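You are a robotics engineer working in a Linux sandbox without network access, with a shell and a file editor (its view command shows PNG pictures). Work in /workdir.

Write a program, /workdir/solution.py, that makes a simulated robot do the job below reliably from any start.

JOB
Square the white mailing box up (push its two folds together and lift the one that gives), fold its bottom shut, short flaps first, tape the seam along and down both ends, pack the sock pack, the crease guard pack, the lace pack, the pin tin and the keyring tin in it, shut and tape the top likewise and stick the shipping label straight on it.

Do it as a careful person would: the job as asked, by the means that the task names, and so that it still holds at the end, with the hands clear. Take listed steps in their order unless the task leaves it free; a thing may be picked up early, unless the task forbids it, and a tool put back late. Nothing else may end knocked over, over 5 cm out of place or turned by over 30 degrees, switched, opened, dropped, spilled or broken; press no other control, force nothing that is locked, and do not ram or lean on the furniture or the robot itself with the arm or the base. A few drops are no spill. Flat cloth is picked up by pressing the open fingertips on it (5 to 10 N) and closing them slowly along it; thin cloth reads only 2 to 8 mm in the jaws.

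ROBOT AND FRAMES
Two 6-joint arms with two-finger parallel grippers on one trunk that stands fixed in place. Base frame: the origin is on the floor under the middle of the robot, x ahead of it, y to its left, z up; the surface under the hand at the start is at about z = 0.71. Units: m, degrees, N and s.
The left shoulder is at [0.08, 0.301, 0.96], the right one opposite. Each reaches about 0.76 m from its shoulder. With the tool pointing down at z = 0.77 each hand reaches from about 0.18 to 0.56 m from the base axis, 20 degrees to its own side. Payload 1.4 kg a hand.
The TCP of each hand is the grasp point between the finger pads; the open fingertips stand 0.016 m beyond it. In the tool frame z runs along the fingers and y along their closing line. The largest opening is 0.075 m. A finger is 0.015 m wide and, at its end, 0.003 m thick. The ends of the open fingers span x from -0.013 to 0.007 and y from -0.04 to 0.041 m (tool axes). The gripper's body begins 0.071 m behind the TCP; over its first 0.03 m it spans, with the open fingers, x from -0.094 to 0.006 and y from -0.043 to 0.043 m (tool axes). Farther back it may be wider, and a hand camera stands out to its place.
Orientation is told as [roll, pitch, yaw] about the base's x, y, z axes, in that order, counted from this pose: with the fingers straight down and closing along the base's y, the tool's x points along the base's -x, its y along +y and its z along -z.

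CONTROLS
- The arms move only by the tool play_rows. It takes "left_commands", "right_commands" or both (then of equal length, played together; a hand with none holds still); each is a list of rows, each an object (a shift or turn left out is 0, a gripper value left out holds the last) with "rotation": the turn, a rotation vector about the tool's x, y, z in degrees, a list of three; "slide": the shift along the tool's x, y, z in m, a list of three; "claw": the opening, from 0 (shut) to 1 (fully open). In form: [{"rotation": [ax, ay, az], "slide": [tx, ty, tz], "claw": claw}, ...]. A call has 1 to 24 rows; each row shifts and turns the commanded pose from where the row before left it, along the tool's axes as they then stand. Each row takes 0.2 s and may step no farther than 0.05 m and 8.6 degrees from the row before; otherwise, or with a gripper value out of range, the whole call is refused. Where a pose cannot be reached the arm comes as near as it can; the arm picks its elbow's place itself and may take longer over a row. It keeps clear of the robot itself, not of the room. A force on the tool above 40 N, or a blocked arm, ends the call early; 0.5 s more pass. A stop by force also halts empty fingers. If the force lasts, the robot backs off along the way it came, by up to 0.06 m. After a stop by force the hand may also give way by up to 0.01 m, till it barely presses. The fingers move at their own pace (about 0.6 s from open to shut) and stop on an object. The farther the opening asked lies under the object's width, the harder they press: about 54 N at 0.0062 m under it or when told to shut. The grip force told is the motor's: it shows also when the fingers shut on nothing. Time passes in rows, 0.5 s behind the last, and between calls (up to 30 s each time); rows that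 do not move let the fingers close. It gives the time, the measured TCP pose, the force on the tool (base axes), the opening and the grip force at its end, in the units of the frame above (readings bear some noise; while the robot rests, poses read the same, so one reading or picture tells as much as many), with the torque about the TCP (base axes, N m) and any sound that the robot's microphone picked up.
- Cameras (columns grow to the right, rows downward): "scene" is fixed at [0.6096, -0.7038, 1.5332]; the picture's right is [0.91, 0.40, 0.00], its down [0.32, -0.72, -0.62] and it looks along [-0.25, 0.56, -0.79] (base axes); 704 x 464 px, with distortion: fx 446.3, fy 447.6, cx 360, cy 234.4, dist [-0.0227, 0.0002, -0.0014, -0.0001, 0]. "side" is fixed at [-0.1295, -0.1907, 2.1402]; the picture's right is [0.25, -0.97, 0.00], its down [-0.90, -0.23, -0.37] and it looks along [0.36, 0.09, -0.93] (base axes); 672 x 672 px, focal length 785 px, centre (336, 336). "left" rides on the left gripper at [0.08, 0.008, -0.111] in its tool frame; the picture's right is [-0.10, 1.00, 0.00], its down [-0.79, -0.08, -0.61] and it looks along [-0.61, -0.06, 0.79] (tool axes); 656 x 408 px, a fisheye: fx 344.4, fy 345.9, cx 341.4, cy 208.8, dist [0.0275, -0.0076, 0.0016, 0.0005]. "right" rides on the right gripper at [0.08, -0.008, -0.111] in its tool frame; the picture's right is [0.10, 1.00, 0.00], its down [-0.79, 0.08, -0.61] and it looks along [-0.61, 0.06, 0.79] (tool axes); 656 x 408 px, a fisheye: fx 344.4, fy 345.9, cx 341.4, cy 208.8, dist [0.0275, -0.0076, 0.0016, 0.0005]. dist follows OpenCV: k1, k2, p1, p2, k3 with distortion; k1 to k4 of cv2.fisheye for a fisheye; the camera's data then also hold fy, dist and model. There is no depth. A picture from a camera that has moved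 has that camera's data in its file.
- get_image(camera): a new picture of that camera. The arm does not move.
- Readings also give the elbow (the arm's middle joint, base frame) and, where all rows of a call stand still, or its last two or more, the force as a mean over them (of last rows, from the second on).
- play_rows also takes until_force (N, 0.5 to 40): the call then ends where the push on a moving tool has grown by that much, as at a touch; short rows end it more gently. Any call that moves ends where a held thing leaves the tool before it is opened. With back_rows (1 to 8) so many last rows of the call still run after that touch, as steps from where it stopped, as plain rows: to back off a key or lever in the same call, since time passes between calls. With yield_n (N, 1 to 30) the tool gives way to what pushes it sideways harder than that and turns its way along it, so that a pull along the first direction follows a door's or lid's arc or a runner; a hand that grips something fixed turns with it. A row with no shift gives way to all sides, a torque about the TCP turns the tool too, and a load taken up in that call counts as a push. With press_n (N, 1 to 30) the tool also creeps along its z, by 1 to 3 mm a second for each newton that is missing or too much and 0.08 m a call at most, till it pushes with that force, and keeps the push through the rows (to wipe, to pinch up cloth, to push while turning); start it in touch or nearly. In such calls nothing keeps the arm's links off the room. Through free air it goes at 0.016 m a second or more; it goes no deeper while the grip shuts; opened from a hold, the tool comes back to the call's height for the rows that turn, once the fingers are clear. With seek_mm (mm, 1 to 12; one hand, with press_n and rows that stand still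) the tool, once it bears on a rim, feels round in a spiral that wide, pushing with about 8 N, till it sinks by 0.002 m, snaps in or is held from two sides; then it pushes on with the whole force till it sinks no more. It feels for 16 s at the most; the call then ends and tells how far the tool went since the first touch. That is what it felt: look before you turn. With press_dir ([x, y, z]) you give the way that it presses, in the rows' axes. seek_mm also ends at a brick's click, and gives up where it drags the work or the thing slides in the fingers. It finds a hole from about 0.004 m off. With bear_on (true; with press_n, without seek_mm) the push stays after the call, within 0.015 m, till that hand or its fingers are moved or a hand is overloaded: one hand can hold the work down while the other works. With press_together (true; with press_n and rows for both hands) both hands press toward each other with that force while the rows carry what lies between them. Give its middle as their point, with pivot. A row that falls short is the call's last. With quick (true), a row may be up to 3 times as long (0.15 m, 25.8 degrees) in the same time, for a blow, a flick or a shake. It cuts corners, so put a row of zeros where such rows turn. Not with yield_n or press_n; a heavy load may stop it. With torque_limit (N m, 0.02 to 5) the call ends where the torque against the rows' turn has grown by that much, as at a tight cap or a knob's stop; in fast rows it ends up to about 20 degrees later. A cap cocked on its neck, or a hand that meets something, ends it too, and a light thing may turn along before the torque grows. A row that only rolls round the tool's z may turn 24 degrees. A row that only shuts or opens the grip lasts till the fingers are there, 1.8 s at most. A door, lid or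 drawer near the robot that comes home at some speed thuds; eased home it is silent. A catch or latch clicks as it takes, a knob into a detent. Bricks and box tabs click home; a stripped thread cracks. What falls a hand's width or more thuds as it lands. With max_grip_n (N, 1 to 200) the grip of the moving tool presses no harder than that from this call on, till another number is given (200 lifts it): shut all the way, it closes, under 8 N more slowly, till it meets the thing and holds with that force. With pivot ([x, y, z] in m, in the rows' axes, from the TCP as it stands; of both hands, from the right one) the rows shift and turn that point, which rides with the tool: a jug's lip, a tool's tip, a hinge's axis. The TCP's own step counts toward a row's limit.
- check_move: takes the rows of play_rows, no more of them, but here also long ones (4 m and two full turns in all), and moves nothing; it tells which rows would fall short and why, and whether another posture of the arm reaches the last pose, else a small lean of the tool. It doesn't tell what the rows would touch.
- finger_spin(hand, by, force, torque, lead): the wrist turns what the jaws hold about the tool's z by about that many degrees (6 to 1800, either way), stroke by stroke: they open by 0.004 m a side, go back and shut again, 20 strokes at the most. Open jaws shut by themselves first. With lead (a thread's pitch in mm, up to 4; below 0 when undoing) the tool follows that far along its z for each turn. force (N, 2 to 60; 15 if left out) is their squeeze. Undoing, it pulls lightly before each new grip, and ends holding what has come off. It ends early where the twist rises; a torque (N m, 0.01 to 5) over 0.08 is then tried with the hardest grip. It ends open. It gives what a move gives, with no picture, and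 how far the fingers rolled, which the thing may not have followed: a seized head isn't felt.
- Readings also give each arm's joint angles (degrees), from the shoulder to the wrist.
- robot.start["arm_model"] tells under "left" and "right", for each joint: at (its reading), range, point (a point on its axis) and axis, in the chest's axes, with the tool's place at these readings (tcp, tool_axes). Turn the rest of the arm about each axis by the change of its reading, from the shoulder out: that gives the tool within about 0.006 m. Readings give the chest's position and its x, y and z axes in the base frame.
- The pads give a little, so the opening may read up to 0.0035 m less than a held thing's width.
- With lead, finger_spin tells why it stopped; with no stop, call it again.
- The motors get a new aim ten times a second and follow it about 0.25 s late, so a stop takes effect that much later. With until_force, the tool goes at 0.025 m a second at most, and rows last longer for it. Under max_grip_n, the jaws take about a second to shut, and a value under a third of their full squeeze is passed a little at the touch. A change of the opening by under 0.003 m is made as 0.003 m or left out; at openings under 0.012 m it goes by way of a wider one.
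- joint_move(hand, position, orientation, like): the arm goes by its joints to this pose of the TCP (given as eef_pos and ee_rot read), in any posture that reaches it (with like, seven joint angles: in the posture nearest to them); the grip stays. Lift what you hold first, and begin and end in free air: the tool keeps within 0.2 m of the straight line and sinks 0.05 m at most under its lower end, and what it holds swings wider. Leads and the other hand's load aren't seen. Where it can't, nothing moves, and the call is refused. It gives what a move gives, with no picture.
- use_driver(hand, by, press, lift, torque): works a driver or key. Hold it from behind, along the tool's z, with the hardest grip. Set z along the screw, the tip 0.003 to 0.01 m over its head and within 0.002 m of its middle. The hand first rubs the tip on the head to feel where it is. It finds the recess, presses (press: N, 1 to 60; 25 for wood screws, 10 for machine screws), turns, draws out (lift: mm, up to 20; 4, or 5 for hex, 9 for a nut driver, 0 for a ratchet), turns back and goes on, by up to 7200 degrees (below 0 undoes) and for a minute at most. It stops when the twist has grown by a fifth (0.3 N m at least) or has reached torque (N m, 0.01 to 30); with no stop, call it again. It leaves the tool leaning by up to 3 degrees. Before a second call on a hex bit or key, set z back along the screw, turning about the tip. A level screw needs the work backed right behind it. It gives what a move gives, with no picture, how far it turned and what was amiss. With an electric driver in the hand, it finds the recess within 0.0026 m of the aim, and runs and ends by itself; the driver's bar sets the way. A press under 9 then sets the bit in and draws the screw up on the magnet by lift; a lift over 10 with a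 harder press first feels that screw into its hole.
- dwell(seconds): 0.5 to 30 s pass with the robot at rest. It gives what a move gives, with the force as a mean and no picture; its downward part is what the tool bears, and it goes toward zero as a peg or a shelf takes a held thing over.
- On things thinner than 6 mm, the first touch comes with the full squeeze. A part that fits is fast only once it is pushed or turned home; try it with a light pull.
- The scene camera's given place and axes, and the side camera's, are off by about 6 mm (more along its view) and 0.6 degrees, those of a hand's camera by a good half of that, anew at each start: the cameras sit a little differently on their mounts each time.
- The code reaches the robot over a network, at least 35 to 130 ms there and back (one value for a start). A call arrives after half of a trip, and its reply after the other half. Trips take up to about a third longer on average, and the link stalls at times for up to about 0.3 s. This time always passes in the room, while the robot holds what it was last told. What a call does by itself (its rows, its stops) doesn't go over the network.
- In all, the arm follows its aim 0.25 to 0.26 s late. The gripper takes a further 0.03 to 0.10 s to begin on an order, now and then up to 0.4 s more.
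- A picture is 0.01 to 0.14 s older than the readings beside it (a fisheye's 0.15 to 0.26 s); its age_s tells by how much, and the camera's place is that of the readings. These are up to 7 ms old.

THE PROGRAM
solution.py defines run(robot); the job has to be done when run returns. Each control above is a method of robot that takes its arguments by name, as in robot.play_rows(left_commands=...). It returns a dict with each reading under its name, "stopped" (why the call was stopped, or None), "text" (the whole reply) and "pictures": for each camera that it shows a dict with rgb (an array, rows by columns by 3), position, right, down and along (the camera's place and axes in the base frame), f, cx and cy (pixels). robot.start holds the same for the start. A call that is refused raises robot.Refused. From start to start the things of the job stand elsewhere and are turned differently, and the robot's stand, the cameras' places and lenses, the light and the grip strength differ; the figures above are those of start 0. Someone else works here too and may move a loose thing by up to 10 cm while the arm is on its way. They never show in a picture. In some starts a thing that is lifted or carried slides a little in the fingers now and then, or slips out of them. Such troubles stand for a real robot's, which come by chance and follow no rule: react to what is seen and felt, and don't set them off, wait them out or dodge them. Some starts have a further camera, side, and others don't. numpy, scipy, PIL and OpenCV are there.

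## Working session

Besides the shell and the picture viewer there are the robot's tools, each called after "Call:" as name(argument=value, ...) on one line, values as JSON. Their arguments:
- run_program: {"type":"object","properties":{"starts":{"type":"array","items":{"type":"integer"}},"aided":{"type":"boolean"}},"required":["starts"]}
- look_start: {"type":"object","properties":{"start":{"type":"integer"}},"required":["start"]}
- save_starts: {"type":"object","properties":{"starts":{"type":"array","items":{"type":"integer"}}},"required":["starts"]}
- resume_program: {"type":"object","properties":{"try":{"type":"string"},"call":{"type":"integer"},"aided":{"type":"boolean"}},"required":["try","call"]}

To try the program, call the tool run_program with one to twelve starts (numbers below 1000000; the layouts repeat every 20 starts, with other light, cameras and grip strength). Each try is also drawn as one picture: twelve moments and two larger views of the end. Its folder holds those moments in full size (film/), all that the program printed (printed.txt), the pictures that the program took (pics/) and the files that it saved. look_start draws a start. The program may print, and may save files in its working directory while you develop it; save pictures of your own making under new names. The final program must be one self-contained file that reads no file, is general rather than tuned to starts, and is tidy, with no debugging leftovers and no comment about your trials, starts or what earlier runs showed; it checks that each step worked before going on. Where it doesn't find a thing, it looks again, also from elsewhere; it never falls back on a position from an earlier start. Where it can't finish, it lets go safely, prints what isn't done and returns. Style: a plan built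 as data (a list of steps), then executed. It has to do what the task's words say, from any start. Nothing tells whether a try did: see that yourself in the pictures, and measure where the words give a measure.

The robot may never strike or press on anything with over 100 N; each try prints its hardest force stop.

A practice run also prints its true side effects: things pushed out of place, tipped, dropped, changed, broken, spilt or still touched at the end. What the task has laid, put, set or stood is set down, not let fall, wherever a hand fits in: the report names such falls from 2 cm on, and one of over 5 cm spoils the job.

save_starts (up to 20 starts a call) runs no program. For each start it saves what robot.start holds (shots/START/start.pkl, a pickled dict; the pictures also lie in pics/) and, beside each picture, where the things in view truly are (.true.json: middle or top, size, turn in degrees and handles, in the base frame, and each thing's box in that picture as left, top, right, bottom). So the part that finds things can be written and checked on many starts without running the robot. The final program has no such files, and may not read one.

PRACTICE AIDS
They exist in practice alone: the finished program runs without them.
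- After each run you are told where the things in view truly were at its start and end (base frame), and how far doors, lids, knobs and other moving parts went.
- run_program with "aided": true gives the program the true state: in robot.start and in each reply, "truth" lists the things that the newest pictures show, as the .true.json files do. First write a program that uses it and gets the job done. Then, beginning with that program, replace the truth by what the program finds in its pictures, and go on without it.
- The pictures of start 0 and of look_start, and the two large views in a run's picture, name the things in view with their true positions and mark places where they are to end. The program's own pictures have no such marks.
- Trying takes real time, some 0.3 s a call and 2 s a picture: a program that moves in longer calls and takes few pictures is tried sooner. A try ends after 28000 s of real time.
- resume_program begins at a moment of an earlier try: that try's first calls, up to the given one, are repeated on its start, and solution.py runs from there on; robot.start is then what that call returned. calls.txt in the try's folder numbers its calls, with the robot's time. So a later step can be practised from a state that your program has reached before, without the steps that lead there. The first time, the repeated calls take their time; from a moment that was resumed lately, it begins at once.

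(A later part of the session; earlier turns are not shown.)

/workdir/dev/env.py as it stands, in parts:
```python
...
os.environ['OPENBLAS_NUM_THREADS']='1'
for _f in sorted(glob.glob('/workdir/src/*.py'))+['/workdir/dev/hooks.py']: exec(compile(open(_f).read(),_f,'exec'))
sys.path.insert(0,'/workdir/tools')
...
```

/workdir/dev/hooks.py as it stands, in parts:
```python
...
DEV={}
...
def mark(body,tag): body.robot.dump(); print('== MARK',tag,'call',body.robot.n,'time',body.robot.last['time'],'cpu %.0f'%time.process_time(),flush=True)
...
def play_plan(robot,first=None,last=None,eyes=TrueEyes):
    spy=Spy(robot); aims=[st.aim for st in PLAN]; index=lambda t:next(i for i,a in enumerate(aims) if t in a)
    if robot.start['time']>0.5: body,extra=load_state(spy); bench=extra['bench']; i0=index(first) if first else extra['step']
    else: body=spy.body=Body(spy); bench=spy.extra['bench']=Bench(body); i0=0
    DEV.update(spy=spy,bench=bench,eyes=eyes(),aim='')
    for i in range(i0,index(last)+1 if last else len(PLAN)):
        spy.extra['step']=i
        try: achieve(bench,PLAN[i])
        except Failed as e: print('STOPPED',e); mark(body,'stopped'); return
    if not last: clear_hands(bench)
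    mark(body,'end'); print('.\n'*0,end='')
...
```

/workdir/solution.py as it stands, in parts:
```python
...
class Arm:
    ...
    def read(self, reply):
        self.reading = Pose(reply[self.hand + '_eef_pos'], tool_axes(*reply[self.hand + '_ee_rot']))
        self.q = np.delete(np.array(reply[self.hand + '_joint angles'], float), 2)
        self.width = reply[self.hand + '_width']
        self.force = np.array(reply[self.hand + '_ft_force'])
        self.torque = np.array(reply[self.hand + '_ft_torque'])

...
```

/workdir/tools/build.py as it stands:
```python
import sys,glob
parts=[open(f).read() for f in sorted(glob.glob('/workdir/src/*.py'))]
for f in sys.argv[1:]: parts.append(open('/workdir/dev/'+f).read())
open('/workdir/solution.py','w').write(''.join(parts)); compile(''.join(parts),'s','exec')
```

Call:
run_program(starts=[120,132], aided=true)

```text
start 120: the program ran to its end; ended at 292 s after 150 calls; force stops 0; side effects: none; picture: runs/086_start120/film.png
truly, at the start (base frame, m): white mailing box middle [0.335, 0.035, 0.712], turned -90.0 degrees; sock pack middle [0.445, 0.37, 0.735], turned -90.0 degrees; white mailing box inside top [0.29, 0.035, 0.798], turned -90.0 degrees; crease guard pack middle [0.35, 0.375, 0.733], turned -90.0 degrees; lace pack middle [0.26, 0.38, 0.729], turned -90.0 degrees; pin tin middle [0.405, 0.25, 0.729], turned -90.0 degrees; keyring tin middle [0.29, 0.255, 0.727], turned -90.0 degrees; shipping label middle [0.37, -0.512, 0.791], turned -90.0 degrees; white mailing box left bottom flap middle [0.245, 0.07, 0.719], turned to 0.0 degrees (shut 90.0, open 0.0); white mailing box front bottom flap middle [0.241, 0.035, 0.712], turned to 0.0 degrees (shut 90.0, open 0.0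); white mailing box left wall middle [0.335, 0.07, 0.719], turned to 2.0 degrees (shut 90.0, open 0.0); white mailing box back bottom flap middle [0.241, -0.135, 0.722], turned to 0.0 degrees (shut 90.0, open 0.0); prize board middle [0.35, 0.325, 0.713], turned -90.0 degrees; white mailing box back wall middle [0.335, -0.135, 0.722], turned to 178.0 degrees (shut 90.0, open 0.0); white mailing box left top flap middle [0.425, 0.07, 0.719], turned to 0.0 degrees (shut 90.0, open 0.0); white mailing box front top flap middle [0.429, 0.035, 0.712], turned to 0.0 degrees (shut 90.0, open 0.0)
truly, at the end (base frame, m): white mailing box middle [0.335, 0.035, 0.712], turned -90.0 degrees; sock pack middle [0.445, 0.37, 0.735], turned -90.0 degrees; white mailing box inside top [0.29, 0.035, 0.798], turned -90.0 degrees; crease guard pack middle [0.35, 0.375, 0.733], turned -90.0 degrees; lace pack middle [0.26, 0.38, 0.729], turned -90.0 degrees; pin tin middle [0.405, 0.25, 0.729], turned -90.0 degrees; keyring tin middle [0.29, 0.255, 0.727], turned -90.0 degrees; shipping label middle [0.37, -0.512, 0.791], turned -90.0 degrees; label feeder middle [0.396, -0.512, 0.753], turned -90.0 degrees; red tape gun middle [0.365, -0.368, 0.745], turned -1.0 degrees; tan work board middle [0.365, -0.44, 0.713], turned -90.0 degrees; prize board middle [0.35, 0.325, 0.713], turned -90.0 degrees; red t-shirt middle [0.473, 0.629, 0.75], its own corners (two of the hem, then the upper outer ends) [[0.555, 0.584, 0.716], [0.387, 0.56, 0.726], [0.41, 0.616, 0.715], [0.51, 0.629, 0.715]], the middle of its top edge [0.387, 0.689, 0.72], 19% lying open; white mailing box right bottom flap middle [0.245, -0.17, 0.715], turned to -0.0 degrees (shut 90.0, open 0.0); white mailing box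 right wall middle [0.335, -0.17, 0.715], turned to 2.0 degrees (shut 90.0, open 0.0); white mailing box back bottom flap middle [0.241, -0.135, 0.722], turned to 0.0 degrees (shut 90.0, open 0.0)
truly, parts that move: white mailing box left bottom flap turns from 90 (shut) to 0 (open) degrees: 0 at the start, 0 to 0 on the way, 0 at the end; white mailing box front bottom flap turns from 90 (shut) to 0 (open) degrees: 0 at the start, 0 to 0 on the way, 0 at the end; white mailing box left wall turns from 90 (shut) to 0 (open) degrees: 2 at the start, 2 to 2 on the way, 2 at the end; white mailing box back bottom flap turns from 90 (shut) to 0 (open) degrees: 0 at the start, 0 to 0 on the way, 0 at the end; white mailing box back wall turns from 90 (shut) to 0 (open) degrees: 178 at the start, 178 to 178 on the way, 178 at the end; white mailing box left top flap turns from 90 (shut) to 0 (open) degrees: 0 at the start, 0 to 0 on the way, 0 at the end; white mailing box front top flap turns from 90 (shut) to 0 (open) degrees: 0 at the start, 0 to 0 on the way, 0 at the end; white mailing box right bottom flap turns from 90 (shut) to 0 (open) degrees: -0 at the start, -0 to -0 on the way, -0 at the end
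== MARK find_the_things_on_the_table#0 call 0 time 0.0 cpu 0
== MARK take_the_tape_gun_in_the_left_hand#0 call 34 time 55.2 cpu 4
    viewpoint right [   0.19   -0.38   -0.   -159.19  -24.24  -15.53] 2.949
    found tape gun 0.401 -0.355 0.745 yaw 0.0 off 0 mm 0.0 deg
    gripped right 0.0222
    meet [   0.442   -0.149    1.071 -109.394   10.509   89.938] 0.8108
    grip right [ 8.  1. -6.] pivot 0.4 spin -0.3
    gripped left 0.0219
== MARK take_the_tape_gun_in_the_right_hand#0 call 62 time 109.3 cpu 8
    meet [   0.473   -0.163    1.055 -107.338    8.904   90.3  ] 0.8698
    grip left [4. 1. 2.] pivot -0.9 spin -0.0
    gripped right 0.0219
    meet [  0.469   0.144   0.951 -46.242 -41.513  89.91 ] 0.9077
    grip right [  2.   2. -12.] pivot 0.5 spin -0.2
    gripped left 0.0498
    meet [  0.303   0.15    0.93  114.616  51.936 100.737] 0.6333
    grip left [-6.  3.  3.] pivot -0.1 spin -0.8
    gripped right 0.0219
== MARK put_the_tape_gun_back#0 call 107 time 206.4 cpu 20
    meet [  0.351   0.15    0.93  113.163  51.42  101.902] 0.6985
    grip right [-6.  1.  5.] pivot -0.3 spin 0.4
    gripped left 0.0498
    meet [  0.426   0.13    0.93   13.534 -29.406  72.198] 0.8557
    grip left [1. 2. 0.] pivot -0.6 spin 1.1
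    gripped right 0.0219
    grip right [  1.  -1. -12.] pivot -2.2 spin 0.4
    viewpoint right [ -0.13   0.17   0.   -40.61 -10.11 -19.73] 2.958
    found tape gun 0.402 -0.359 0.745 yaw -1.0 off 4 mm 1.0 deg
== MARK end call 150 time 291.8 cpu 32

start 132: the program ran to its end; ended at 305 s after 154 calls; force stops 0; side effects: none; picture: runs/086_start132/film.png
truly, at the start (base frame, m): white mailing box middle [0.231, 0.14, 0.712], turned -80.0 degrees; sock pack middle [0.395, 0.47, 0.735], turned -90.0 degrees; white mailing box inside top [0.187, 0.133, 0.798], turned -80.0 degrees; crease guard pack middle [0.3, 0.475, 0.733], turned -90.0 degrees; lace pack middle [0.21, 0.48, 0.729], turned -90.0 degrees; pin tin middle [0.355, 0.35, 0.729], turned -90.0 degrees; keyring tin middle [0.24, 0.355, 0.727], turned -90.0 degrees; shipping label middle [0.311, -0.44, 0.791], turned -90.0 degrees; white mailing box back wall middle [0.26, -0.027, 0.722], turned to 178.0 degrees (shut 90.0, open 0.0); prize board middle [0.3, 0.425, 0.713], turned -90.0 degrees; white mailing box back top flap middle [0.353, -0.011, 0.722], turned to 0.0 degrees (shut 90.0, open 0.0); white mailing box right top flap middle [0.355, -0.046, 0.715], turned to -0.0 degrees (shut 90.0, open 0.0); white mailing box back bottom flap middle [0.168, -0.043, 0.722], turned to 0.0 degrees (shut 90.0, open 0.0); white mailing box front top flap middle [0.324, 0.157, 0.712], turned to 0.0 degrees (shut 90.0, open 0.0); white mailing box left wall middle [0.225, 0.175, 0.719], turned to 2.0 degrees (shut 90.0, open 0.0); white mailing box left top flap middle [0.314, 0.19, 0.719], turned to 0.0 degrees (shut 90.0, open 0.0)
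truly, at the end (base frame, m): white mailing box middle [0.231, 0.14, 0.712], turned -80.0 degrees; sock pack middle [0.395, 0.47, 0.735], turned -90.0 degrees; white mailing box inside top [0.187, 0.133, 0.798], turned -80.0 degrees; crease guard pack middle [0.3, 0.475, 0.733], turned -90.0 degrees; lace pack middle [0.21, 0.48, 0.729], turned -90.0 degrees; pin tin middle [0.355, 0.35, 0.729], turned -90.0 degrees; keyring tin middle [0.24, 0.355, 0.727], turned -90.0 degrees; shipping label middle [0.311, -0.44, 0.791], turned -90.0 degrees; label feeder middle [0.337, -0.44, 0.753], turned -90.0 degrees; prize board middle [0.3, 0.425, 0.713], turned -90.0 degrees; tan work board middle [0.305, -0.368, 0.713], turned -90.0 degrees; red tape gun middle [0.302, -0.298, 0.745], turned 0.0 degrees; white mailing box left top flap middle [0.314, 0.19, 0.719], turned to 0.0 degrees (shut 90.0, open 0.0); white mailing box left wall middle [0.225, 0.175, 0.719], turned to 2.0 degrees (shut 90.0, open 0.0); red t-shirt middle [0.424, 0.729, 0.75], its own corners (two of the hem, then the upper outer ends) [[0.505, 0.684, 0.716], [0.337, 0.659, 0.726], [0.36, 0.716, 0.715], [0.46, 0.729, 0.715]], the middle of its top edge [0.337, 0.789, 0.72], 19% lying open; white mailing box front top flap middle [0.324, 0.157, 0.712], turned to 0.0 degrees (shut 90.0, open 0.0)
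truly, parts that move: white mailing box back wall turns from 90 (shut) to 0 (open) degrees: 178 at the start, 178 to 178 on the way, 178 at the end; white mailing box back top flap turns from 90 (shut) to 0 (open) degrees: 0 at the start, 0 to 0 on the way, 0 at the end; white mailing box right top flap turns from 90 (shut) to 0 (open) degrees: -0 at the start, -0 to -0 on the way, -0 at the end; white mailing box back bottom flap turns from 90 (shut) to 0 (open) degrees: 0 at the start, 0 to 0 on the way, 0 at the end; white mailing box front top flap turns from 90 (shut) to 0 (open) degrees: 0 at the start, 0 to 0 on the way, 0 at the end; white mailing box left wall turns from 90 (shut) to 0 (open) degrees: 2 at the start, 2 to 2 on the way, 2 at the end; white mailing box left top flap turns from 90 (shut) to 0 (open) degrees: 0 at the start, 0 to 0 on the way, 0 at the end; white mailing box right wall turns from 90 (shut) to 0 (open) degrees: 2 at the start, 2 to 2 on the way, 2 at the end
== MARK find_the_things_on_the_table#0 call 0 time 0.0 cpu 0
== MARK take_the_tape_gun_in_the_left_hand#0 call 34 time 54.9 cpu 4
    viewpoint right [  -0.17    6.12    0.   -156.17  -20.06  -17.49] 2.895
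    found tape gun 0.340 -0.283 0.745 yaw 0.0 off 0 mm 0.0 deg
    gripped right 0.0219
    meet [  0.507   0.041   1.077 -80.061  10.441  90.001] 0.8128
    grip right [-17.  -0. -21.] pivot -1.4 spin -1.3
    gripped left 0.0219
== MARK take_the_tape_gun_in_the_right_hand#0 call 66 time 117.1 cpu 12
    meet [  0.509   0.062   1.054 -80.007  10.241  89.991] 0.8664
    grip left [ 4. -2.  1.] pivot -1.5 spin -0.7
    gripped right 0.0219
    meet [  0.456   0.15    0.936 -64.94  -46.28   91.179] 0.9094
    grip right [ 9. -2. -9.] pivot -1.1 spin -1.7
    gripped left 0.0497
    meet [  0.316   0.15    0.93  118.218  52.68  106.504] 0.5277
    grip left [-4. -3.  3.] pivot -0.5 spin -2.1
    gripped right 0.0219
== MARK put_the_tape_gun_back#0 call 114 time 224.1 cpu 28
    meet [  0.384   0.119   0.931 109.962  51.777 107.151] 0.5672
    grip right [-7.  1.  6.] pivot -1.4 spin 1.4
    gripped left 0.0497
    meet [  0.396   0.06    0.938   8.164 -30.124  73.365] 0.8535
    grip left [ 3. -1.  1.] pivot -0.0 spin 1.2
    gripped right 0.0219
    grip right [  7.  -3. -14.] pivot -1.7 spin 0.5
    viewpoint right [  0.09   4.84  -0.   -37.78  16.72 -17.1 ] 2.928
    found tape gun 0.339 -0.288 0.745 yaw 0.0 off 5 mm 0.0 deg
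== MARK end call 154 time 305.2 cpu 39
```

```bash
cd /workdir; cat /tmp/d1.txt; cat > dev/full.py <<'EOF'
def run(robot): play_plan(robot)
EOF
python3 tools/build.py hooks.py full.py; rm -rf src_087; cp -r src src_087
```

```text
== 0 flat 0.343 -0.040 91 spot 0.365 0.000 90 robot 1263 s, 598 calls, cpu 226 ['draw']
take the tape gun in the left hand: apart -16
tape the left half of the bottom seam: jl 1
take the tape gun in the right hand: apart -9
put the tape gun back: apart -7
take the tape gun in the left hand: apart -14
take the tape gun in the right hand: apart -7
put the tape gun back: apart -8
== 3 flat 0.410 -0.101 89 spot 0.415 0.000 90 robot 1265 s, 598 calls, cpu 224 ['draw']
square the box up: jl 2
take the tape gun in the left hand: apart -16
take the tape gun in the right hand: apart -8
put the tape gun back: apart -6
turn the box top up: jl 2
take the tape gun in the left hand: apart -16
take the tape gun in the right hand: apart -8
put the tape gun back: apart -8
```

```bash
cd /workdir; python3 - <<'EOF'
def sub(path, a, b):
    s=open(path).read(); assert s.count(a)==1, (path, a, s.count(a)); open(path,'w').write(s.replace(a,b))
p='dev/hooks.py'
sub(p,"DEV={}\n","""DEV={}
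_print=print
def print(*a,**k):
    if 'spy' in DEV and 'file' not in k and not DEV.get('v'):
        for f in 'log.txt','notes.txt':
            with open(f,'a') as h: _print(*a,file=h)
    else: _print(*a,**k)
""")
sub(p,"except Failed as e: print('STOPPED',e); mark(body,'stopped'); return","except Failed as e: _print('STOPPED',e); mark(body,'stopped'); return")
EOF
python3 tools/build.py hooks.py full.py; python3 -c "import ast;ast.parse(open('/workdir/solution.py').read())"
```

```text
(no output)
```

Call:
run_program(starts=[140,143,145,147,149,152,157,158], aided=true)

```text
start 140: the program ran to its end; ended at 1758 s after 968 calls; force stops 0; side effects: none; picture: runs/087_start140/film.png
truly, at the start (base frame, m): white mailing box middle [0.335, 0.035, 0.712], turned -90.0 degrees; sock pack middle [0.445, 0.37, 0.735], turned -90.0 degrees; white mailing box inside top [0.29, 0.035, 0.798], turned -90.0 degrees; crease guard pack middle [0.35, 0.375, 0.733], turned -90.0 degrees; lace pack middle [0.26, 0.38, 0.729], turned -90.0 degrees; pin tin middle [0.405, 0.25, 0.729], turned -90.0 degrees; keyring tin middle [0.29, 0.255, 0.727], turned -90.0 degrees; shipping label middle [0.37, -0.512, 0.791], turned -90.0 degrees; prize board middle [0.35, 0.325, 0.713], turned -90.0 degrees; white mailing box front bottom flap middle [0.241, 0.035, 0.712], turned to 0.0 degrees (shut 90.0, open 0.0); white mailing box left bottom flap middle [0.245, 0.07, 0.719], turned to 0.0 degrees (shut 90.0, open 0.0); white mailing box left wall middle [0.335, 0.07, 0.719], turned to 2.0 degrees (shut 90.0, open 0.0); white mailing box back bottom flap middle [0.241, -0.135, 0.722], turned to 0.0 degrees (shut 90.0, open 0.0); white mailing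 box back wall middle [0.335, -0.135, 0.722], turned to 178.0 degrees (shut 90.0, open 0.0); white mailing box left top flap middle [0.425, 0.07, 0.719], turned to 0.0 degrees (shut 90.0, open 0.0); white mailing box front top flap middle [0.429, 0.035, 0.712], turned to 0.0 degrees (shut 90.0, open 0.0)
truly, at the end (base frame, m): white mailing box middle [0.448, 0.007, 0.762], turned -90.0 degrees; sock pack middle [0.4, -0.007, 0.736], turned 91.0 degrees; lace pack middle [0.393, -0.001, 0.768], turned -87.0 degrees; pin tin middle [0.322, 0.009, 0.762], turned -140.0 degrees; keyring tin middle [0.322, -0.05, 0.763], turned -117.0 degrees; shipping label middle [0.411, 0.007, 0.815], turned 0.0 degrees; label feeder middle [0.396, -0.512, 0.753], turned -90.0 degrees; red tape gun middle [0.368, -0.365, 0.745], turned 0.0 degrees; tan work board middle [0.365, -0.44, 0.713], turned -90.0 degrees; prize board middle [0.35, 0.325, 0.713], turned -90.0 degrees; red t-shirt middle [0.474, 0.629, 0.75], its own corners (two of the hem, then the upper outer ends) [[0.555, 0.584, 0.716], [0.387, 0.559, 0.726], [0.41, 0.616, 0.715], [0.51, 0.629, 0.715]], the middle of its top edge [0.387, 0.689, 0.72], 19% lying open; white mailing box left wall middle [0.36, 0.126, 0.762], turned to 88.6 degrees (shut 90.0, open 0.0); white mailing box right wall middle [0.361, -0.117, 0.762], turned to 88.6 degrees (shut 90.0, open 0.0); white mailing box left top flap middle [0.361, 0.083, 0.808], turned to 90.9 degrees (shut 90.0, open 0.0); white mailing box right top flap middle [0.36, -0.074, 0.809], turned to 90.0 degrees (shut 90.0, open 0.0)
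truly, parts that move: white mailing box front bottom flap turns from 90 (shut) to 0 (open) degrees: 0 at the start, -0.2 to 90.3 on the way, 90 at the end; white mailing box left bottom flap turns from 90 (shut) to 0 (open) degrees: 0 at the start, 0 to 149.7 on the way, 89.7 at the end; white mailing box left wall turns from 90 (shut) to 0 (open) degrees: 2 at the start, 2 to 135 on the way, 88.6 at the end; white mailing box back bottom flap turns from 90 (shut) to 0 (open) degrees: 0 at the start, 0 to 90.3 on the way, 90 at the end; white mailing box back wall turns from 90 (shut) to 0 (open) degrees: 178 at the start, 45 to 178 on the way, 91.4 at the end; white mailing box left top flap turns from 90 (shut) to 0 (open) degrees: 0 at the start, 0 to 150 on the way, 90.9 at the end; white mailing box front top flap turns from 90 (shut) to 0 (open) degrees: 0 at the start, 0 to 90.3 on the way, 90.2 at the end; white mailing box right top flap turns from 90 (shut) to 0 (open) degrees: -0 at the start, -1.2 to 107.5 on the way, 90 at the end

start 143: the program ran to its end; ended at 640 s after 429 calls; force stops 0; side effects: none; picture: runs/087_start143/film.png
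truly, at the start (base frame, m): white mailing box middle [0.485, -0.015, 0.712], turned -90.0 degrees; sock pack middle [0.385, 0.258, 0.735], turned 95.0 degrees; white mailing box inside top [0.44, -0.015, 0.798], turned -90.0 degrees; crease guard pack middle [0.48, 0.262, 0.733], turned 95.0 degrees; lace pack middle [0.57, 0.265, 0.729], turned 95.0 degrees; pin tin middle [0.413, 0.382, 0.729], turned 95.0 degrees; keyring tin middle [0.528, 0.387, 0.727], turned 95.0 degrees; shipping label middle [0.52, -0.562, 0.791], turned -90.0 degrees; white mailing box back bottom flap middle [0.391, -0.185, 0.722], turned to 0.0 degrees (shut 90.0, open 0.0); white mailing box front bottom flap middle [0.391, -0.015, 0.712], turned to 0.0 degrees (shut 90.0, open 0.0); white mailing box left bottom flap middle [0.395, 0.02, 0.719], turned to 0.0 degrees (shut 90.0, open 0.0); white mailing box right bottom flap middle [0.395, -0.22, 0.715], turned to -0.0 degrees (shut 90.0, open 0.0); white mailing box back wall middle [0.485, -0.185, 0.722], turned to 178.0 degrees (shut 90.0, open 0.0); white mailing box left wall middle [0.485, 0.02, 0.719], turned to 2.0 degrees (shut 90.0, open 0.0); white mailing box right wall middle [0.485, -0.22, 0.715], turned to 2.0 degrees (shut 90.0, open 0.0); prize board middle [0.475, 0.312, 0.713], turned 95.0 degrees
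truly, at the end (base frame, m): white mailing box middle [0.33, 0.002, 0.846], turned -91.0 degrees; sock pack middle [0.384, 0.258, 0.735], turned 95.0 degrees; white mailing box inside top [0.416, 0.0, 0.891], turned -91.0 degrees; crease guard pack middle [0.48, 0.262, 0.733], turned 95.0 degrees; lace pack middle [0.57, 0.265, 0.729], turned 95.0 degrees; pin tin middle [0.413, 0.382, 0.729], turned 95.0 degrees; keyring tin middle [0.528, 0.387, 0.727], turned 95.0 degrees; shipping label middle [0.522, -0.57, 0.791], turned -90.0 degrees; white mailing box left bottom flap middle [0.419, 0.081, 0.893], turned to 89.9 degrees (shut 90.0, open 0.0); white mailing box left wall middle [0.419, 0.125, 0.846], turned to 91.5 degrees (shut 90.0, open 0.0); white mailing box front bottom flap middle [0.364, 0.001, 0.923], turned to 52.6 degrees (shut 90.0, open 0.0); white mailing box back bottom flap middle [0.47, 0.004, 0.924], turned to 51.2 degrees (shut 90.0, open 0.0); tan work board middle [0.517, -0.499, 0.713], turned -90.0 degrees; label feeder middle [0.548, -0.57, 0.753], turned -90.0 degrees; white mailing box left top flap middle [0.419, 0.124, 0.757], turned to 0.4 degrees (shut 90.0, open 0.0); white mailing box back wall middle [0.503, 0.004, 0.846], turned to 88.5 degrees (shut 90.0, open 0.0)
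truly, parts that move: white mailing box back bottom flap turns from 90 (shut) to 0 (open) degrees: 0 at the start, 0 to 90.3 on the way, 51.2 at the end; white mailing box front bottom flap turns from 90 (shut) to 0 (open) degrees: 0 at the start, 0 to 90.3 on the way, 52.6 at the end; white mailing box left bottom flap turns from 90 (shut) to 0 (open) degrees: 0 at the start, -0.8 to 149.5 on the way, 89.9 at the end; white mailing box right bottom flap turns from 90 (shut) to 0 (open) degrees: -0 at the start, -0.2 to 149.7 on the way, 89.9 at the end; white mailing box back wall turns from 90 (shut) to 0 (open) degrees: 178 at the start, 45 to 178 on the way, 88.5 at the end; white mailing box left wall turns from 90 (shut) to 0 (open) degrees: 2 at the start, 2 to 135 on the way, 91.5 at the end; white mailing box right wall turns from 90 (shut) to 0 (open) degrees: 2 at the start, 2 to 135 on the way, 91.5 at the end; white mailing box left top flap turns from 90 (shut) to 0 (open) degrees: 0 at the start, -0.2 to 0.5 on the way, 0.4 at the end
STOPPED could not take the tape gun in the left hand

start 145: the program ran to its end; ended at 1811 s after 1006 calls; force stops 0; side effects: none; picture: runs/087_start145/film.png
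truly, at the start (base frame, m): white mailing box middle [0.338, -0.109, 0.712], turned -89.0 degrees; sock pack middle [0.445, 0.27, 0.735], turned -90.0 degrees; white mailing box inside top [0.294, -0.111, 0.798], turned -89.0 degrees; crease guard pack middle [0.35, 0.275, 0.733], turned -90.0 degrees; lace pack middle [0.26, 0.28, 0.729], turned -90.0 degrees; pin tin middle [0.405, 0.15, 0.729], turned -90.0 degrees; keyring tin middle [0.29, 0.155, 0.727], turned -90.0 degrees; shipping label middle [0.377, -0.627, 0.791], turned -92.0 degrees; prize board middle [0.35, 0.225, 0.713], turned -90.0 degrees; white mailing box left wall middle [0.337, -0.074, 0.719], turned to 2.0 degrees (shut 90.0, open 0.0); white mailing box left bottom flap middle [0.247, -0.077, 0.719], turned to 0.0 degrees (shut 90.0, open 0.0); white mailing box front bottom flap middle [0.244, -0.112, 0.712], turned to 0.0 degrees (shut 90.0, open 0.0); white mailing box left top flap middle [0.427, -0.072, 0.719], turned to 0.0 degrees (shut 90.0, open 0.0); white mailing box front top flap middle [0.432, -0.107, 0.712], turned to 0.0 degrees (shut 90.0, open 0.0); white mailing box back wall middle [0.343, -0.279, 0.722], turned to 178.0 degrees (shut 90.0, open 0.0); white mailing box back bottom flap middle [0.249, -0.282, 0.722], turned to 0.0 degrees (shut 90.0, open 0.0)
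truly, at the end (base frame, m): white mailing box middle [0.5, -0.036, 0.762], turned -93.0 degrees; sock pack middle [0.454, -0.049, 0.736], turned -88.0 degrees; white mailing box inside top [0.413, -0.031, 0.718], turned -93.0 degrees; crease guard pack middle [0.375, -0.046, 0.733], turned 89.0 degrees; lace pack middle [0.45, -0.053, 0.768], turned -91.0 degrees; pin tin middle [0.386, -0.009, 0.761], turned 152.0 degrees; keyring tin middle [0.373, -0.072, 0.762], turned -86.0 degrees; shipping label middle [0.377, -0.627, 0.791], turned -92.0 degrees; white mailing box back top flap middle [0.335, -0.03, 0.855], turned to 11.9 degrees (shut 90.0, open 0.0); white mailing box left top flap middle [0.419, 0.046, 0.809], turned to 90.6 degrees (shut 90.0, open 0.0); white mailing box left wall middle [0.42, 0.089, 0.762], turned to 88.6 degrees (shut 90.0, open 0.0); white mailing box back wall middle [0.326, -0.029, 0.762], turned to 91.4 degrees (shut 90.0, open 0.0); white mailing box front top flap middle [0.474, -0.034, 0.848], turned to 37.0 degrees (shut 90.0, open 0.0); prize board middle [0.35, 0.226, 0.713], turned -90.0 degrees; white mailing box right top flap middle [0.407, -0.111, 0.813], turned to 84.4 degrees (shut 90.0, open 0.0); white mailing box left bottom flap middle [0.419, 0.046, 0.715], turned to 89.7 degrees (shut 90.0, open 0.0)
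truly, parts that move: white mailing box left wall turns from 90 (shut) to 0 (open) degrees: 2 at the start, 2 to 135 on the way, 88.6 at the end; white mailing box left bottom flap turns from 90 (shut) to 0 (open) degrees: 0 at the start, 0 to 149.7 on the way, 89.7 at the end; white mailing box front bottom flap turns from 90 (shut) to 0 (open) degrees: 0 at the start, -1.9 to 90.3 on the way, 90 at the end; white mailing box left top flap turns from 90 (shut) to 0 (open) degrees: 0 at the start, 0 to 149.5 on the way, 90.6 at the end; white mailing box front top flap turns from 90 (shut) to 0 (open) degrees: 0 at the start, -1 to 67.1 on the way, 37 at the end; white mailing box back wall turns from 90 (shut) to 0 (open) degrees: 178 at the start, 45 to 178 on the way, 91.4 at the end; white mailing box back bottom flap turns from 90 (shut) to 0 (open) degrees: 0 at the start, -2.3 to 90.4 on the way, 90 at the end; white mailing box right bottom flap turns from 90 (shut) to 0 (open) degrees: -0 at the start, -0 to 158.3 on the way, 89.7 at the end
STOPPED could not set the box on the work spot

start 147: the program ran to its end; ended at 234 s after 151 calls; force stops 0; side effects: none; picture: runs/087_start147/film.png
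truly, at the start (base frame, m): white mailing box middle [0.465, -0.11, 0.712], turned -87.0 degrees; sock pack middle [0.507, 0.147, 0.735], turned 179.0 degrees; white mailing box inside top [0.42, -0.113, 0.798], turned -87.0 degrees; crease guard pack middle [0.513, 0.242, 0.733], turned 179.0 degrees; lace pack middle [0.519, 0.332, 0.729], turned 179.0 degrees; pin tin middle [0.387, 0.189, 0.729], turned 179.0 degrees; keyring tin middle [0.394, 0.304, 0.727], turned 179.0 degrees; shipping label middle [0.51, -0.62, 0.791], turned -90.0 degrees; white mailing box back bottom flap middle [0.381, -0.285, 0.722], turned to 0.0 degrees (shut 90.0, open 0.0); white mailing box front bottom flap middle [0.371, -0.116, 0.712], turned to 0.0 degrees (shut 90.0, open 0.0); white mailing box left bottom flap middle [0.373, -0.081, 0.719], turned to 0.0 degrees (shut 90.0, open 0.0); white mailing box back wall middle [0.475, -0.28, 0.722], turned to 178.0 degrees (shut 90.0, open 0.0); white mailing box left wall middle [0.463, -0.075, 0.719], turned to 2.0 degrees (shut 90.0, open 0.0); white mailing box back top flap middle [0.568, -0.274, 0.722], turned to 0.0 degrees (shut 90.0, open 0.0); white mailing box front top flap middle [0.558, -0.105, 0.712], turned to 0.0 degrees (shut 90.0, open 0.0); white mailing box left top flap middle [0.552, -0.07, 0.719], turned to 0.0 degrees (shut 90.0, open 0.0)
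truly, at the end (base frame, m): white mailing box middle [0.34, -0.035, 0.846], turned -87.0 degrees; sock pack middle [0.508, 0.15, 0.735], turned 177.0 degrees; white mailing box inside top [0.426, -0.03, 0.891], turned -87.0 degrees; crease guard pack middle [0.514, 0.242, 0.733], turned 179.0 degrees; lace pack middle [0.52, 0.332, 0.729], turned 179.0 degrees; pin tin middle [0.388, 0.189, 0.729], turned 179.0 degrees; keyring tin middle [0.394, 0.304, 0.727], turned 179.0 degrees; shipping label middle [0.51, -0.62, 0.791], turned -90.0 degrees; white mailing box left bottom flap middle [0.42, 0.078, 0.936], turned to 0.3 degrees (shut 90.0, open 0.0); white mailing box right bottom flap middle [0.432, -0.165, 0.936], turned to -0.1 degrees (shut 90.0, open 0.0); white mailing box front bottom flap middle [0.34, -0.034, 0.94], turned to 0.6 degrees (shut 90.0, open 0.0); white mailing box left wall middle [0.42, 0.079, 0.846], turned to 81.0 degrees (shut 90.0, open 0.0); white mailing box back bottom flap middle [0.512, -0.052, 0.94], turned to 0.5 degrees (shut 90.0, open 0.0); white mailing box right wall middle [0.432, -0.165, 0.846], turned to 81.0 degrees (shut 90.0, open 0.0); white mailing box left top flap middle [0.42, 0.078, 0.757], turned to 1.2 degrees (shut 90.0, open 0.0); white mailing box back wall middle [0.512, -0.052, 0.846], turned to 99.0 degrees (shut 90.0, open 0.0)
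truly, parts that move: white mailing box back bottom flap turns from 90 (shut) to 0 (open) degrees: 0 at the start, 0 to 0.5 on the way, 0.5 at the end; white mailing box front bottom flap turns from 90 (shut) to 0 (open) degrees: 0 at the start, 0 to 0.6 on the way, 0.6 at the end; white mailing box left bottom flap turns from 90 (shut) to 0 (open) degrees: 0 at the start, 0 to 0.3 on the way, 0.3 at the end; white mailing box back wall turns from 90 (shut) to 0 (open) degrees: 178 at the start, 45 to 178 on the way, 99 at the end; white mailing box left wall turns from 90 (shut) to 0 (open) degrees: 2 at the start, 2 to 135 on the way, 81 at the end; white mailing box back top flap turns from 90 (shut) to 0 (open) degrees: 0 at the start, -0.1 to 0 on the way, -0.1 at the end; white mailing box front top flap turns from 90 (shut) to 0 (open) degrees: 0 at the start, 0 to 0 on the way, 0 at the end; white mailing box left top flap turns from 90 (shut) to 0 (open) degrees: 0 at the start, 0 to 2.2 on the way, 1.2 at the end
STOPPED could not set the box on the work spot

start 149: the program ran to its end; ended at 1741 s after 960 calls; force stops 0; side effects: none; picture: runs/087_start149/film.png
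truly, at the start (base frame, m): white mailing box middle [0.442, 0.037, 0.712], turned -102.0 degrees; sock pack middle [0.379, 0.488, 0.735], turned -3.0 degrees; white mailing box inside top [0.398, 0.046, 0.798], turned -102.0 degrees; crease guard pack middle [0.368, 0.393, 0.733], turned -3.0 degrees; lace pack middle [0.358, 0.303, 0.729], turned -3.0 degrees; pin tin middle [0.496, 0.44, 0.729], turned -3.0 degrees; keyring tin middle [0.484, 0.326, 0.727], turned -3.0 degrees; shipping label middle [0.47, -0.479, 0.791], turned -94.0 degrees; white mailing box back bottom flap middle [0.314, -0.11, 0.722], turned to 0.0 degrees (shut 90.0, open 0.0); white mailing box back wall middle [0.406, -0.129, 0.722], turned to 178.0 degrees (shut 90.0, open 0.0); white mailing box right bottom flap middle [0.311, -0.145, 0.715], turned to -0.0 degrees (shut 90.0, open 0.0); white mailing box front bottom flap middle [0.35, 0.057, 0.712], turned to 0.0 degrees (shut 90.0, open 0.0); white mailing box left bottom flap middle [0.361, 0.09, 0.719], turned to 0.0 degrees (shut 90.0, open 0.0); white mailing box left wall middle [0.449, 0.071, 0.719], turned to 2.0 degrees (shut 90.0, open 0.0); white mailing box back top flap middle [0.498, -0.149, 0.722], turned to 0.0 degrees (shut 90.0, open 0.0); white mailing box front top flap middle [0.533, 0.017, 0.712], turned to 0.0 degrees (shut 90.0, open 0.0)
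truly, at the end (base frame, m): white mailing box middle [0.439, 0.008, 0.762], turned -90.0 degrees; sock pack middle [0.403, -0.035, 0.736], turned -83.0 degrees; white mailing box inside top [0.352, 0.007, 0.718], turned -90.0 degrees; crease guard pack middle [0.322, -0.007, 0.733], turned -89.0 degrees; lace pack middle [0.392, -0.031, 0.768], turned -89.0 degrees; pin tin middle [0.324, 0.019, 0.762], turned -115.0 degrees; keyring tin middle [0.318, -0.042, 0.763], turned -3.0 degrees; shipping label middle [0.402, 0.008, 0.815], turned 0.0 degrees; prize board middle [0.418, 0.39, 0.713], turned -3.0 degrees; label feeder middle [0.498, -0.481, 0.753], turned -94.0 degrees; tan work board middle [0.472, -0.407, 0.713], turned -94.0 degrees; red tape gun middle [0.474, -0.334, 0.745], turned -3.0 degrees; white mailing box left wall middle [0.351, 0.129, 0.762], turned to 89.9 degrees (shut 90.0, open 0.0); white mailing box right wall middle [0.353, -0.115, 0.762], turned to 89.9 degrees (shut 90.0, open 0.0); white mailing box left top flap middle [0.352, 0.086, 0.809], turned to 90.3 degrees (shut 90.0, open 0.0); white mailing box right top flap middle [0.353, -0.071, 0.809], turned to 89.9 degrees (shut 90.0, open 0.0)
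truly, parts that move: white mailing box back bottom flap turns from 90 (shut) to 0 (open) degrees: 0 at the start, 0 to 90.3 on the way, 90 at the end; white mailing box back wall turns from 90 (shut) to 0 (open) degrees: 178 at the start, 45 to 178 on the way, 90.1 at the end; white mailing box right bottom flap turns from 90 (shut) to 0 (open) degrees: -0 at the start, -0 to 149.3 on the way, 89.7 at the end; white mailing box front bottom flap turns from 90 (shut) to 0 (open) degrees: 0 at the start, 0 to 90.3 on the way, 90 at the end; white mailing box left bottom flap turns from 90 (shut) to 0 (open) degrees: 0 at the start, 0 to 150 on the way, 89.7 at the end; white mailing box left wall turns from 90 (shut) to 0 (open) degrees: 2 at the start, 2 to 135 on the way, 89.9 at the end; white mailing box back top flap turns from 90 (shut) to 0 (open) degrees: 0 at the start, -0.6 to 90.3 on the way, 90.2 at the end; white mailing box front top flap turns from 90 (shut) to 0 (open) degrees: 0 at the start, -0.9 to 90.3 on the way, 90.2 at the end

start 152: the program ran to its end; ended at 638 s after 374 calls; force stops 0; side effects: none; picture: runs/087_start152/film.png
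truly, at the start (base frame, m): white mailing box middle [0.231, 0.14, 0.712], turned -80.0 degrees; sock pack middle [0.395, 0.47, 0.735], turned -90.0 degrees; white mailing box inside top [0.187, 0.133, 0.798], turned -80.0 degrees; crease guard pack middle [0.3, 0.475, 0.733], turned -90.0 degrees; lace pack middle [0.21, 0.48, 0.729], turned -90.0 degrees; pin tin middle [0.355, 0.35, 0.729], turned -90.0 degrees; keyring tin middle [0.24, 0.355, 0.727], turned -90.0 degrees; shipping label middle [0.311, -0.44, 0.791], turned -90.0 degrees; white mailing box back wall middle [0.26, -0.027, 0.722], turned to 178.0 degrees (shut 90.0, open 0.0); white mailing box back top flap middle [0.353, -0.011, 0.722], turned to 0.0 degrees (shut 90.0, open 0.0); prize board middle [0.3, 0.425, 0.713], turned -90.0 degrees; white mailing box back bottom flap middle [0.168, -0.043, 0.722], turned to 0.0 degrees (shut 90.0, open 0.0); white mailing box front top flap middle [0.324, 0.157, 0.712], turned to 0.0 degrees (shut 90.0, open 0.0); white mailing box left wall middle [0.225, 0.175, 0.719], turned to 2.0 degrees (shut 90.0, open 0.0); white mailing box left top flap middle [0.314, 0.19, 0.719], turned to 0.0 degrees (shut 90.0, open 0.0); white mailing box front bottom flap middle [0.139, 0.124, 0.712], turned to 0.0 degrees (shut 90.0, open 0.0)
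truly, at the end (base frame, m): white mailing box middle [0.225, -0.098, 0.846], turned -91.0 degrees; sock pack middle [0.393, 0.478, 0.735], turned -88.0 degrees; white mailing box inside top [0.312, -0.1, 0.891], turned -91.0 degrees; crease guard pack middle [0.298, 0.482, 0.733], turned -88.0 degrees; lace pack middle [0.207, 0.485, 0.729], turned -88.0 degrees; pin tin middle [0.356, 0.358, 0.729], turned -88.0 degrees; keyring tin middle [0.241, 0.361, 0.727], turned -88.0 degrees; shipping label middle [0.311, -0.44, 0.791], turned -90.0 degrees; white mailing box right wall middle [0.31, -0.222, 0.846], turned to 89.4 degrees (shut 90.0, open 0.0); white mailing box right bottom flap middle [0.311, -0.179, 0.893], turned to 90.8 degrees (shut 90.0, open 0.0); white mailing box front bottom flap middle [0.268, -0.099, 0.897], turned to 90.1 degrees (shut 90.0, open 0.0); white mailing box right top flap middle [0.31, -0.22, 0.757], turned to 2.6 degrees (shut 90.0, open 0.0); white mailing box back bottom flap middle [0.356, -0.102, 0.897], turned to 90.3 degrees (shut 90.0, open 0.0); label feeder middle [0.337, -0.44, 0.753], turned -90.0 degrees; tan work board middle [0.305, -0.368, 0.713], turned -90.0 degrees; white mailing box left bottom flap middle [0.313, -0.022, 0.893], turned to 90.6 degrees (shut 90.0, open 0.0)
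truly, parts that move: white mailing box back wall turns from 90 (shut) to 0 (open) degrees: 178 at the start, 45 to 178 on the way, 90.6 at the end; white mailing box back top flap turns from 90 (shut) to 0 (open) degrees: 0 at the start, 0 to 1.9 on the way, 0.5 at the end; white mailing box back bottom flap turns from 90 (shut) to 0 (open) degrees: 0 at the start, 0 to 90.3 on the way, 90.3 at the end; white mailing box front top flap turns from 90 (shut) to 0 (open) degrees: 0 at the start, -0.4 to 0.6 on the way, -0.4 at the end; white mailing box left wall turns from 90 (shut) to 0 (open) degrees: 2 at the start, 2 to 135 on the way, 89.4 at the end; white mailing box left top flap turns from 90 (shut) to 0 (open) degrees: 0 at the start, 0 to 0.4 on the way, 0.3 at the end; white mailing box front bottom flap turns from 90 (shut) to 0 (open) degrees: 0 at the start, -1.5 to 90.3 on the way, 90.1 at the end; white mailing box right top flap turns from 90 (shut) to 0 (open) degrees: -0 at the start, -0.1 to 2.6 on the way, 2.6 at the end
STOPPED could not take the tape gun in the right hand

start 157: the program ran to its end; ended at 1857 s after 1012 calls; force stops 0; side effects: none; picture: runs/087_start157/film.png
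truly, at the start (base frame, m): white mailing box middle [0.481, 0.078, 0.712], turned -84.0 degrees; sock pack middle [0.595, 0.42, 0.735], turned -90.0 degrees; white mailing box inside top [0.437, 0.073, 0.798], turned -84.0 degrees; crease guard pack middle [0.5, 0.425, 0.733], turned -90.0 degrees; lace pack middle [0.41, 0.43, 0.729], turned -90.0 degrees; pin tin middle [0.555, 0.3, 0.729], turned -90.0 degrees; keyring tin middle [0.44, 0.305, 0.727], turned -90.0 degrees; shipping label middle [0.524, -0.465, 0.791], turned -95.0 degrees; white mailing box back bottom flap middle [0.404, -0.1, 0.722], turned to 0.0 degrees (shut 90.0, open 0.0); white mailing box right bottom flap middle [0.411, -0.135, 0.715], turned to -0.0 degrees (shut 90.0, open 0.0); white mailing box front bottom flap middle [0.388, 0.069, 0.712], turned to 0.0 degrees (shut 90.0, open 0.0); white mailing box left bottom flap middle [0.388, 0.104, 0.719], turned to 0.0 degrees (shut 90.0, open 0.0); white mailing box back wall middle [0.497, -0.091, 0.722], turned to 178.0 degrees (shut 90.0, open 0.0); prize board middle [0.5, 0.375, 0.713], turned -90.0 degrees; white mailing box right wall middle [0.501, -0.127, 0.715], turned to 2.0 degrees (shut 90.0, open 0.0); white mailing box left wall middle [0.478, 0.113, 0.719], turned to 2.0 degrees (shut 90.0, open 0.0)
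truly, at the end (base frame, m): white mailing box middle [0.497, 0.002, 0.762], turned -91.0 degrees; sock pack middle [0.445, -0.009, 0.736], turned -90.0 degrees; white mailing box inside top [0.411, 0.003, 0.718], turned -91.0 degrees; crease guard pack middle [0.376, -0.014, 0.733], turned 92.0 degrees; lace pack middle [0.439, -0.01, 0.768], turned -93.0 degrees; pin tin middle [0.366, 0.015, 0.762], turned 103.0 degrees; shipping label middle [0.458, 0.001, 0.815], turned -2.0 degrees; prize board middle [0.5, 0.375, 0.713], turned -90.0 degrees; label feeder middle [0.551, -0.468, 0.753], turned -95.0 degrees; tan work board middle [0.527, -0.393, 0.713], turned -95.0 degrees; red tape gun middle [0.531, -0.32, 0.745], turned -5.0 degrees; white mailing box left wall middle [0.413, 0.125, 0.762], turned to 89.9 degrees (shut 90.0, open 0.0); white mailing box right wall middle [0.409, -0.119, 0.762], turned to 89.9 degrees (shut 90.0, open 0.0); white mailing box left top flap middle [0.412, 0.082, 0.809], turned to 90.7 degrees (shut 90.0, open 0.0); white mailing box right top flap middle [0.409, -0.076, 0.809], turned to 90.0 degrees (shut 90.0, open 0.0)
truly, parts that move: white mailing box back bottom flap turns from 90 (shut) to 0 (open) degrees: 0 at the start, 0 to 90.3 on the way, 90 at the end; white mailing box right bottom flap turns from 90 (shut) to 0 (open) degrees: -0 at the start, -0.1 to 149.2 on the way, 89.7 at the end; white mailing box front bottom flap turns from 90 (shut) to 0 (open) degrees: 0 at the start, 0 to 90.3 on the way, 90 at the end; white mailing box left bottom flap turns from 90 (shut) to 0 (open) degrees: 0 at the start, 0 to 149.4 on the way, 89.7 at the end; white mailing box back wall turns from 90 (shut) to 0 (open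) degrees: 178 at the start, 45 to 178 on the way, 90.1 at the end; white mailing box right wall turns from 90 (shut) to 0 (open) degrees: 2 at the start, 2 to 135 on the way, 89.9 at the end; white mailing box left wall turns from 90 (shut) to 0 (open) degrees: 2 at the start, 2 to 135 on the way, 89.9 at the end; white mailing box left top flap turns from 90 (shut) to 0 (open) degrees: 0 at the start, 0 to 149.5 on the way, 90.7 at the end

start 158: the program ran to its end; ended at 1899 s after 1050 calls; force stops 0; side effects: none; picture: runs/087_start158/film.png
truly, at the start (base frame, m): white mailing box middle [0.385, 0.135, 0.712], turned -90.0 degrees; sock pack middle [0.495, 0.47, 0.735], turned -90.0 degrees; white mailing box inside top [0.34, 0.135, 0.798], turned -90.0 degrees; crease guard pack middle [0.4, 0.475, 0.733], turned -90.0 degrees; lace pack middle [0.31, 0.48, 0.729], turned -90.0 degrees; pin tin middle [0.455, 0.35, 0.729], turned -90.0 degrees; keyring tin middle [0.34, 0.355, 0.727], turned -90.0 degrees; shipping label middle [0.42, -0.412, 0.791], turned -90.0 degrees; white mailing box back bottom flap middle [0.291, -0.035, 0.722], turned to 0.0 degrees (shut 90.0, open 0.0); white mailing box back wall middle [0.385, -0.035, 0.722], turned to 178.0 degrees (shut 90.0, open 0.0); white mailing box front bottom flap middle [0.291, 0.135, 0.712], turned to 0.0 degrees (shut 90.0, open 0.0); white mailing box left bottom flap middle [0.295, 0.17, 0.719], turned to 0.0 degrees (shut 90.0, open 0.0); prize board middle [0.4, 0.425, 0.713], turned -90.0 degrees; white mailing box left wall middle [0.385, 0.17, 0.719], turned to 2.0 degrees (shut 90.0, open 0.0); white mailing box back top flap middle [0.479, -0.035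, 0.722], turned to 0.0 degrees (shut 90.0, open 0.0); white mailing box front top flap middle [0.479, 0.135, 0.712], turned to 0.0 degrees (shut 90.0, open 0.0)
truly, at the end (base frame, m): white mailing box middle [0.466, 0.0, 0.762], turned -91.0 degrees; sock pack middle [0.419, -0.014, 0.736], turned 95.0 degrees; crease guard pack middle [0.345, -0.019, 0.733], turned 90.0 degrees; lace pack middle [0.409, -0.02, 0.768], turned 92.0 degrees; pin tin middle [0.332, 0.006, 0.762], turned 160.0 degrees; keyring tin middle [0.329, -0.049, 0.763], turned 132.0 degrees; shipping label middle [0.427, -0.001, 0.815], turned -1.0 degrees; label feeder middle [0.447, -0.412, 0.753], turned -90.0 degrees; prize board middle [0.4, 0.425, 0.713], turned -90.0 degrees; tan work board middle [0.416, -0.34, 0.713], turned -90.0 degrees; red tape gun middle [0.416, -0.265, 0.745], turned 0.0 degrees; white mailing box right wall middle [0.377, -0.122, 0.762], turned to 88.7 degrees (shut 90.0, open 0.0); white mailing box left wall middle [0.381, 0.122, 0.762], turned to 88.7 degrees (shut 90.0, open 0.0); white mailing box right top flap middle [0.377, -0.079, 0.809], turned to 89.9 degrees (shut 90.0, open 0.0); white mailing box left top flap middle [0.382, 0.079, 0.809], turned to 90.0 degrees (shut 90.0, open 0.0); red t-shirt middle [0.524, 0.729, 0.75], its own corners (two of the hem, then the upper outer ends) [[0.605, 0.684, 0.716], [0.437, 0.659, 0.726], [0.46, 0.716, 0.715], [0.56, 0.729, 0.715]], the middle of its top edge [0.437, 0.789, 0.72], 19% lying open
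truly, parts that move: white mailing box back bottom flap turns from 90 (shut) to 0 (open) degrees: 0 at the start, -3.1 to 90.3 on the way, 90 at the end; white mailing box back wall turns from 90 (shut) to 0 (open) degrees: 178 at the start, 45 to 178 on the way, 91.3 at the end; white mailing box front bottom flap turns from 90 (shut) to 0 (open) degrees: 0 at the start, -3 to 90.3 on the way, 90 at the end; white mailing box left bottom flap turns from 90 (shut) to 0 (open) degrees: 0 at the start, 0 to 149.9 on the way, 89.7 at the end; white mailing box left wall turns from 90 (shut) to 0 (open) degrees: 2 at the start, 2 to 135 on the way, 88.7 at the end; white mailing box back top flap turns from 90 (shut) to 0 (open) degrees: 0 at the start, 0 to 90.3 on the way, 90.2 at the end; white mailing box front top flap turns from 90 (shut) to 0 (open) degrees: 0 at the start, -0.3 to 90.3 on the way, 90.2 at the end; white mailing box left top flap turns from 90 (shut) to 0 (open) degrees: 0 at the start, 0 to 149.5 on the way, 90 at the end
```

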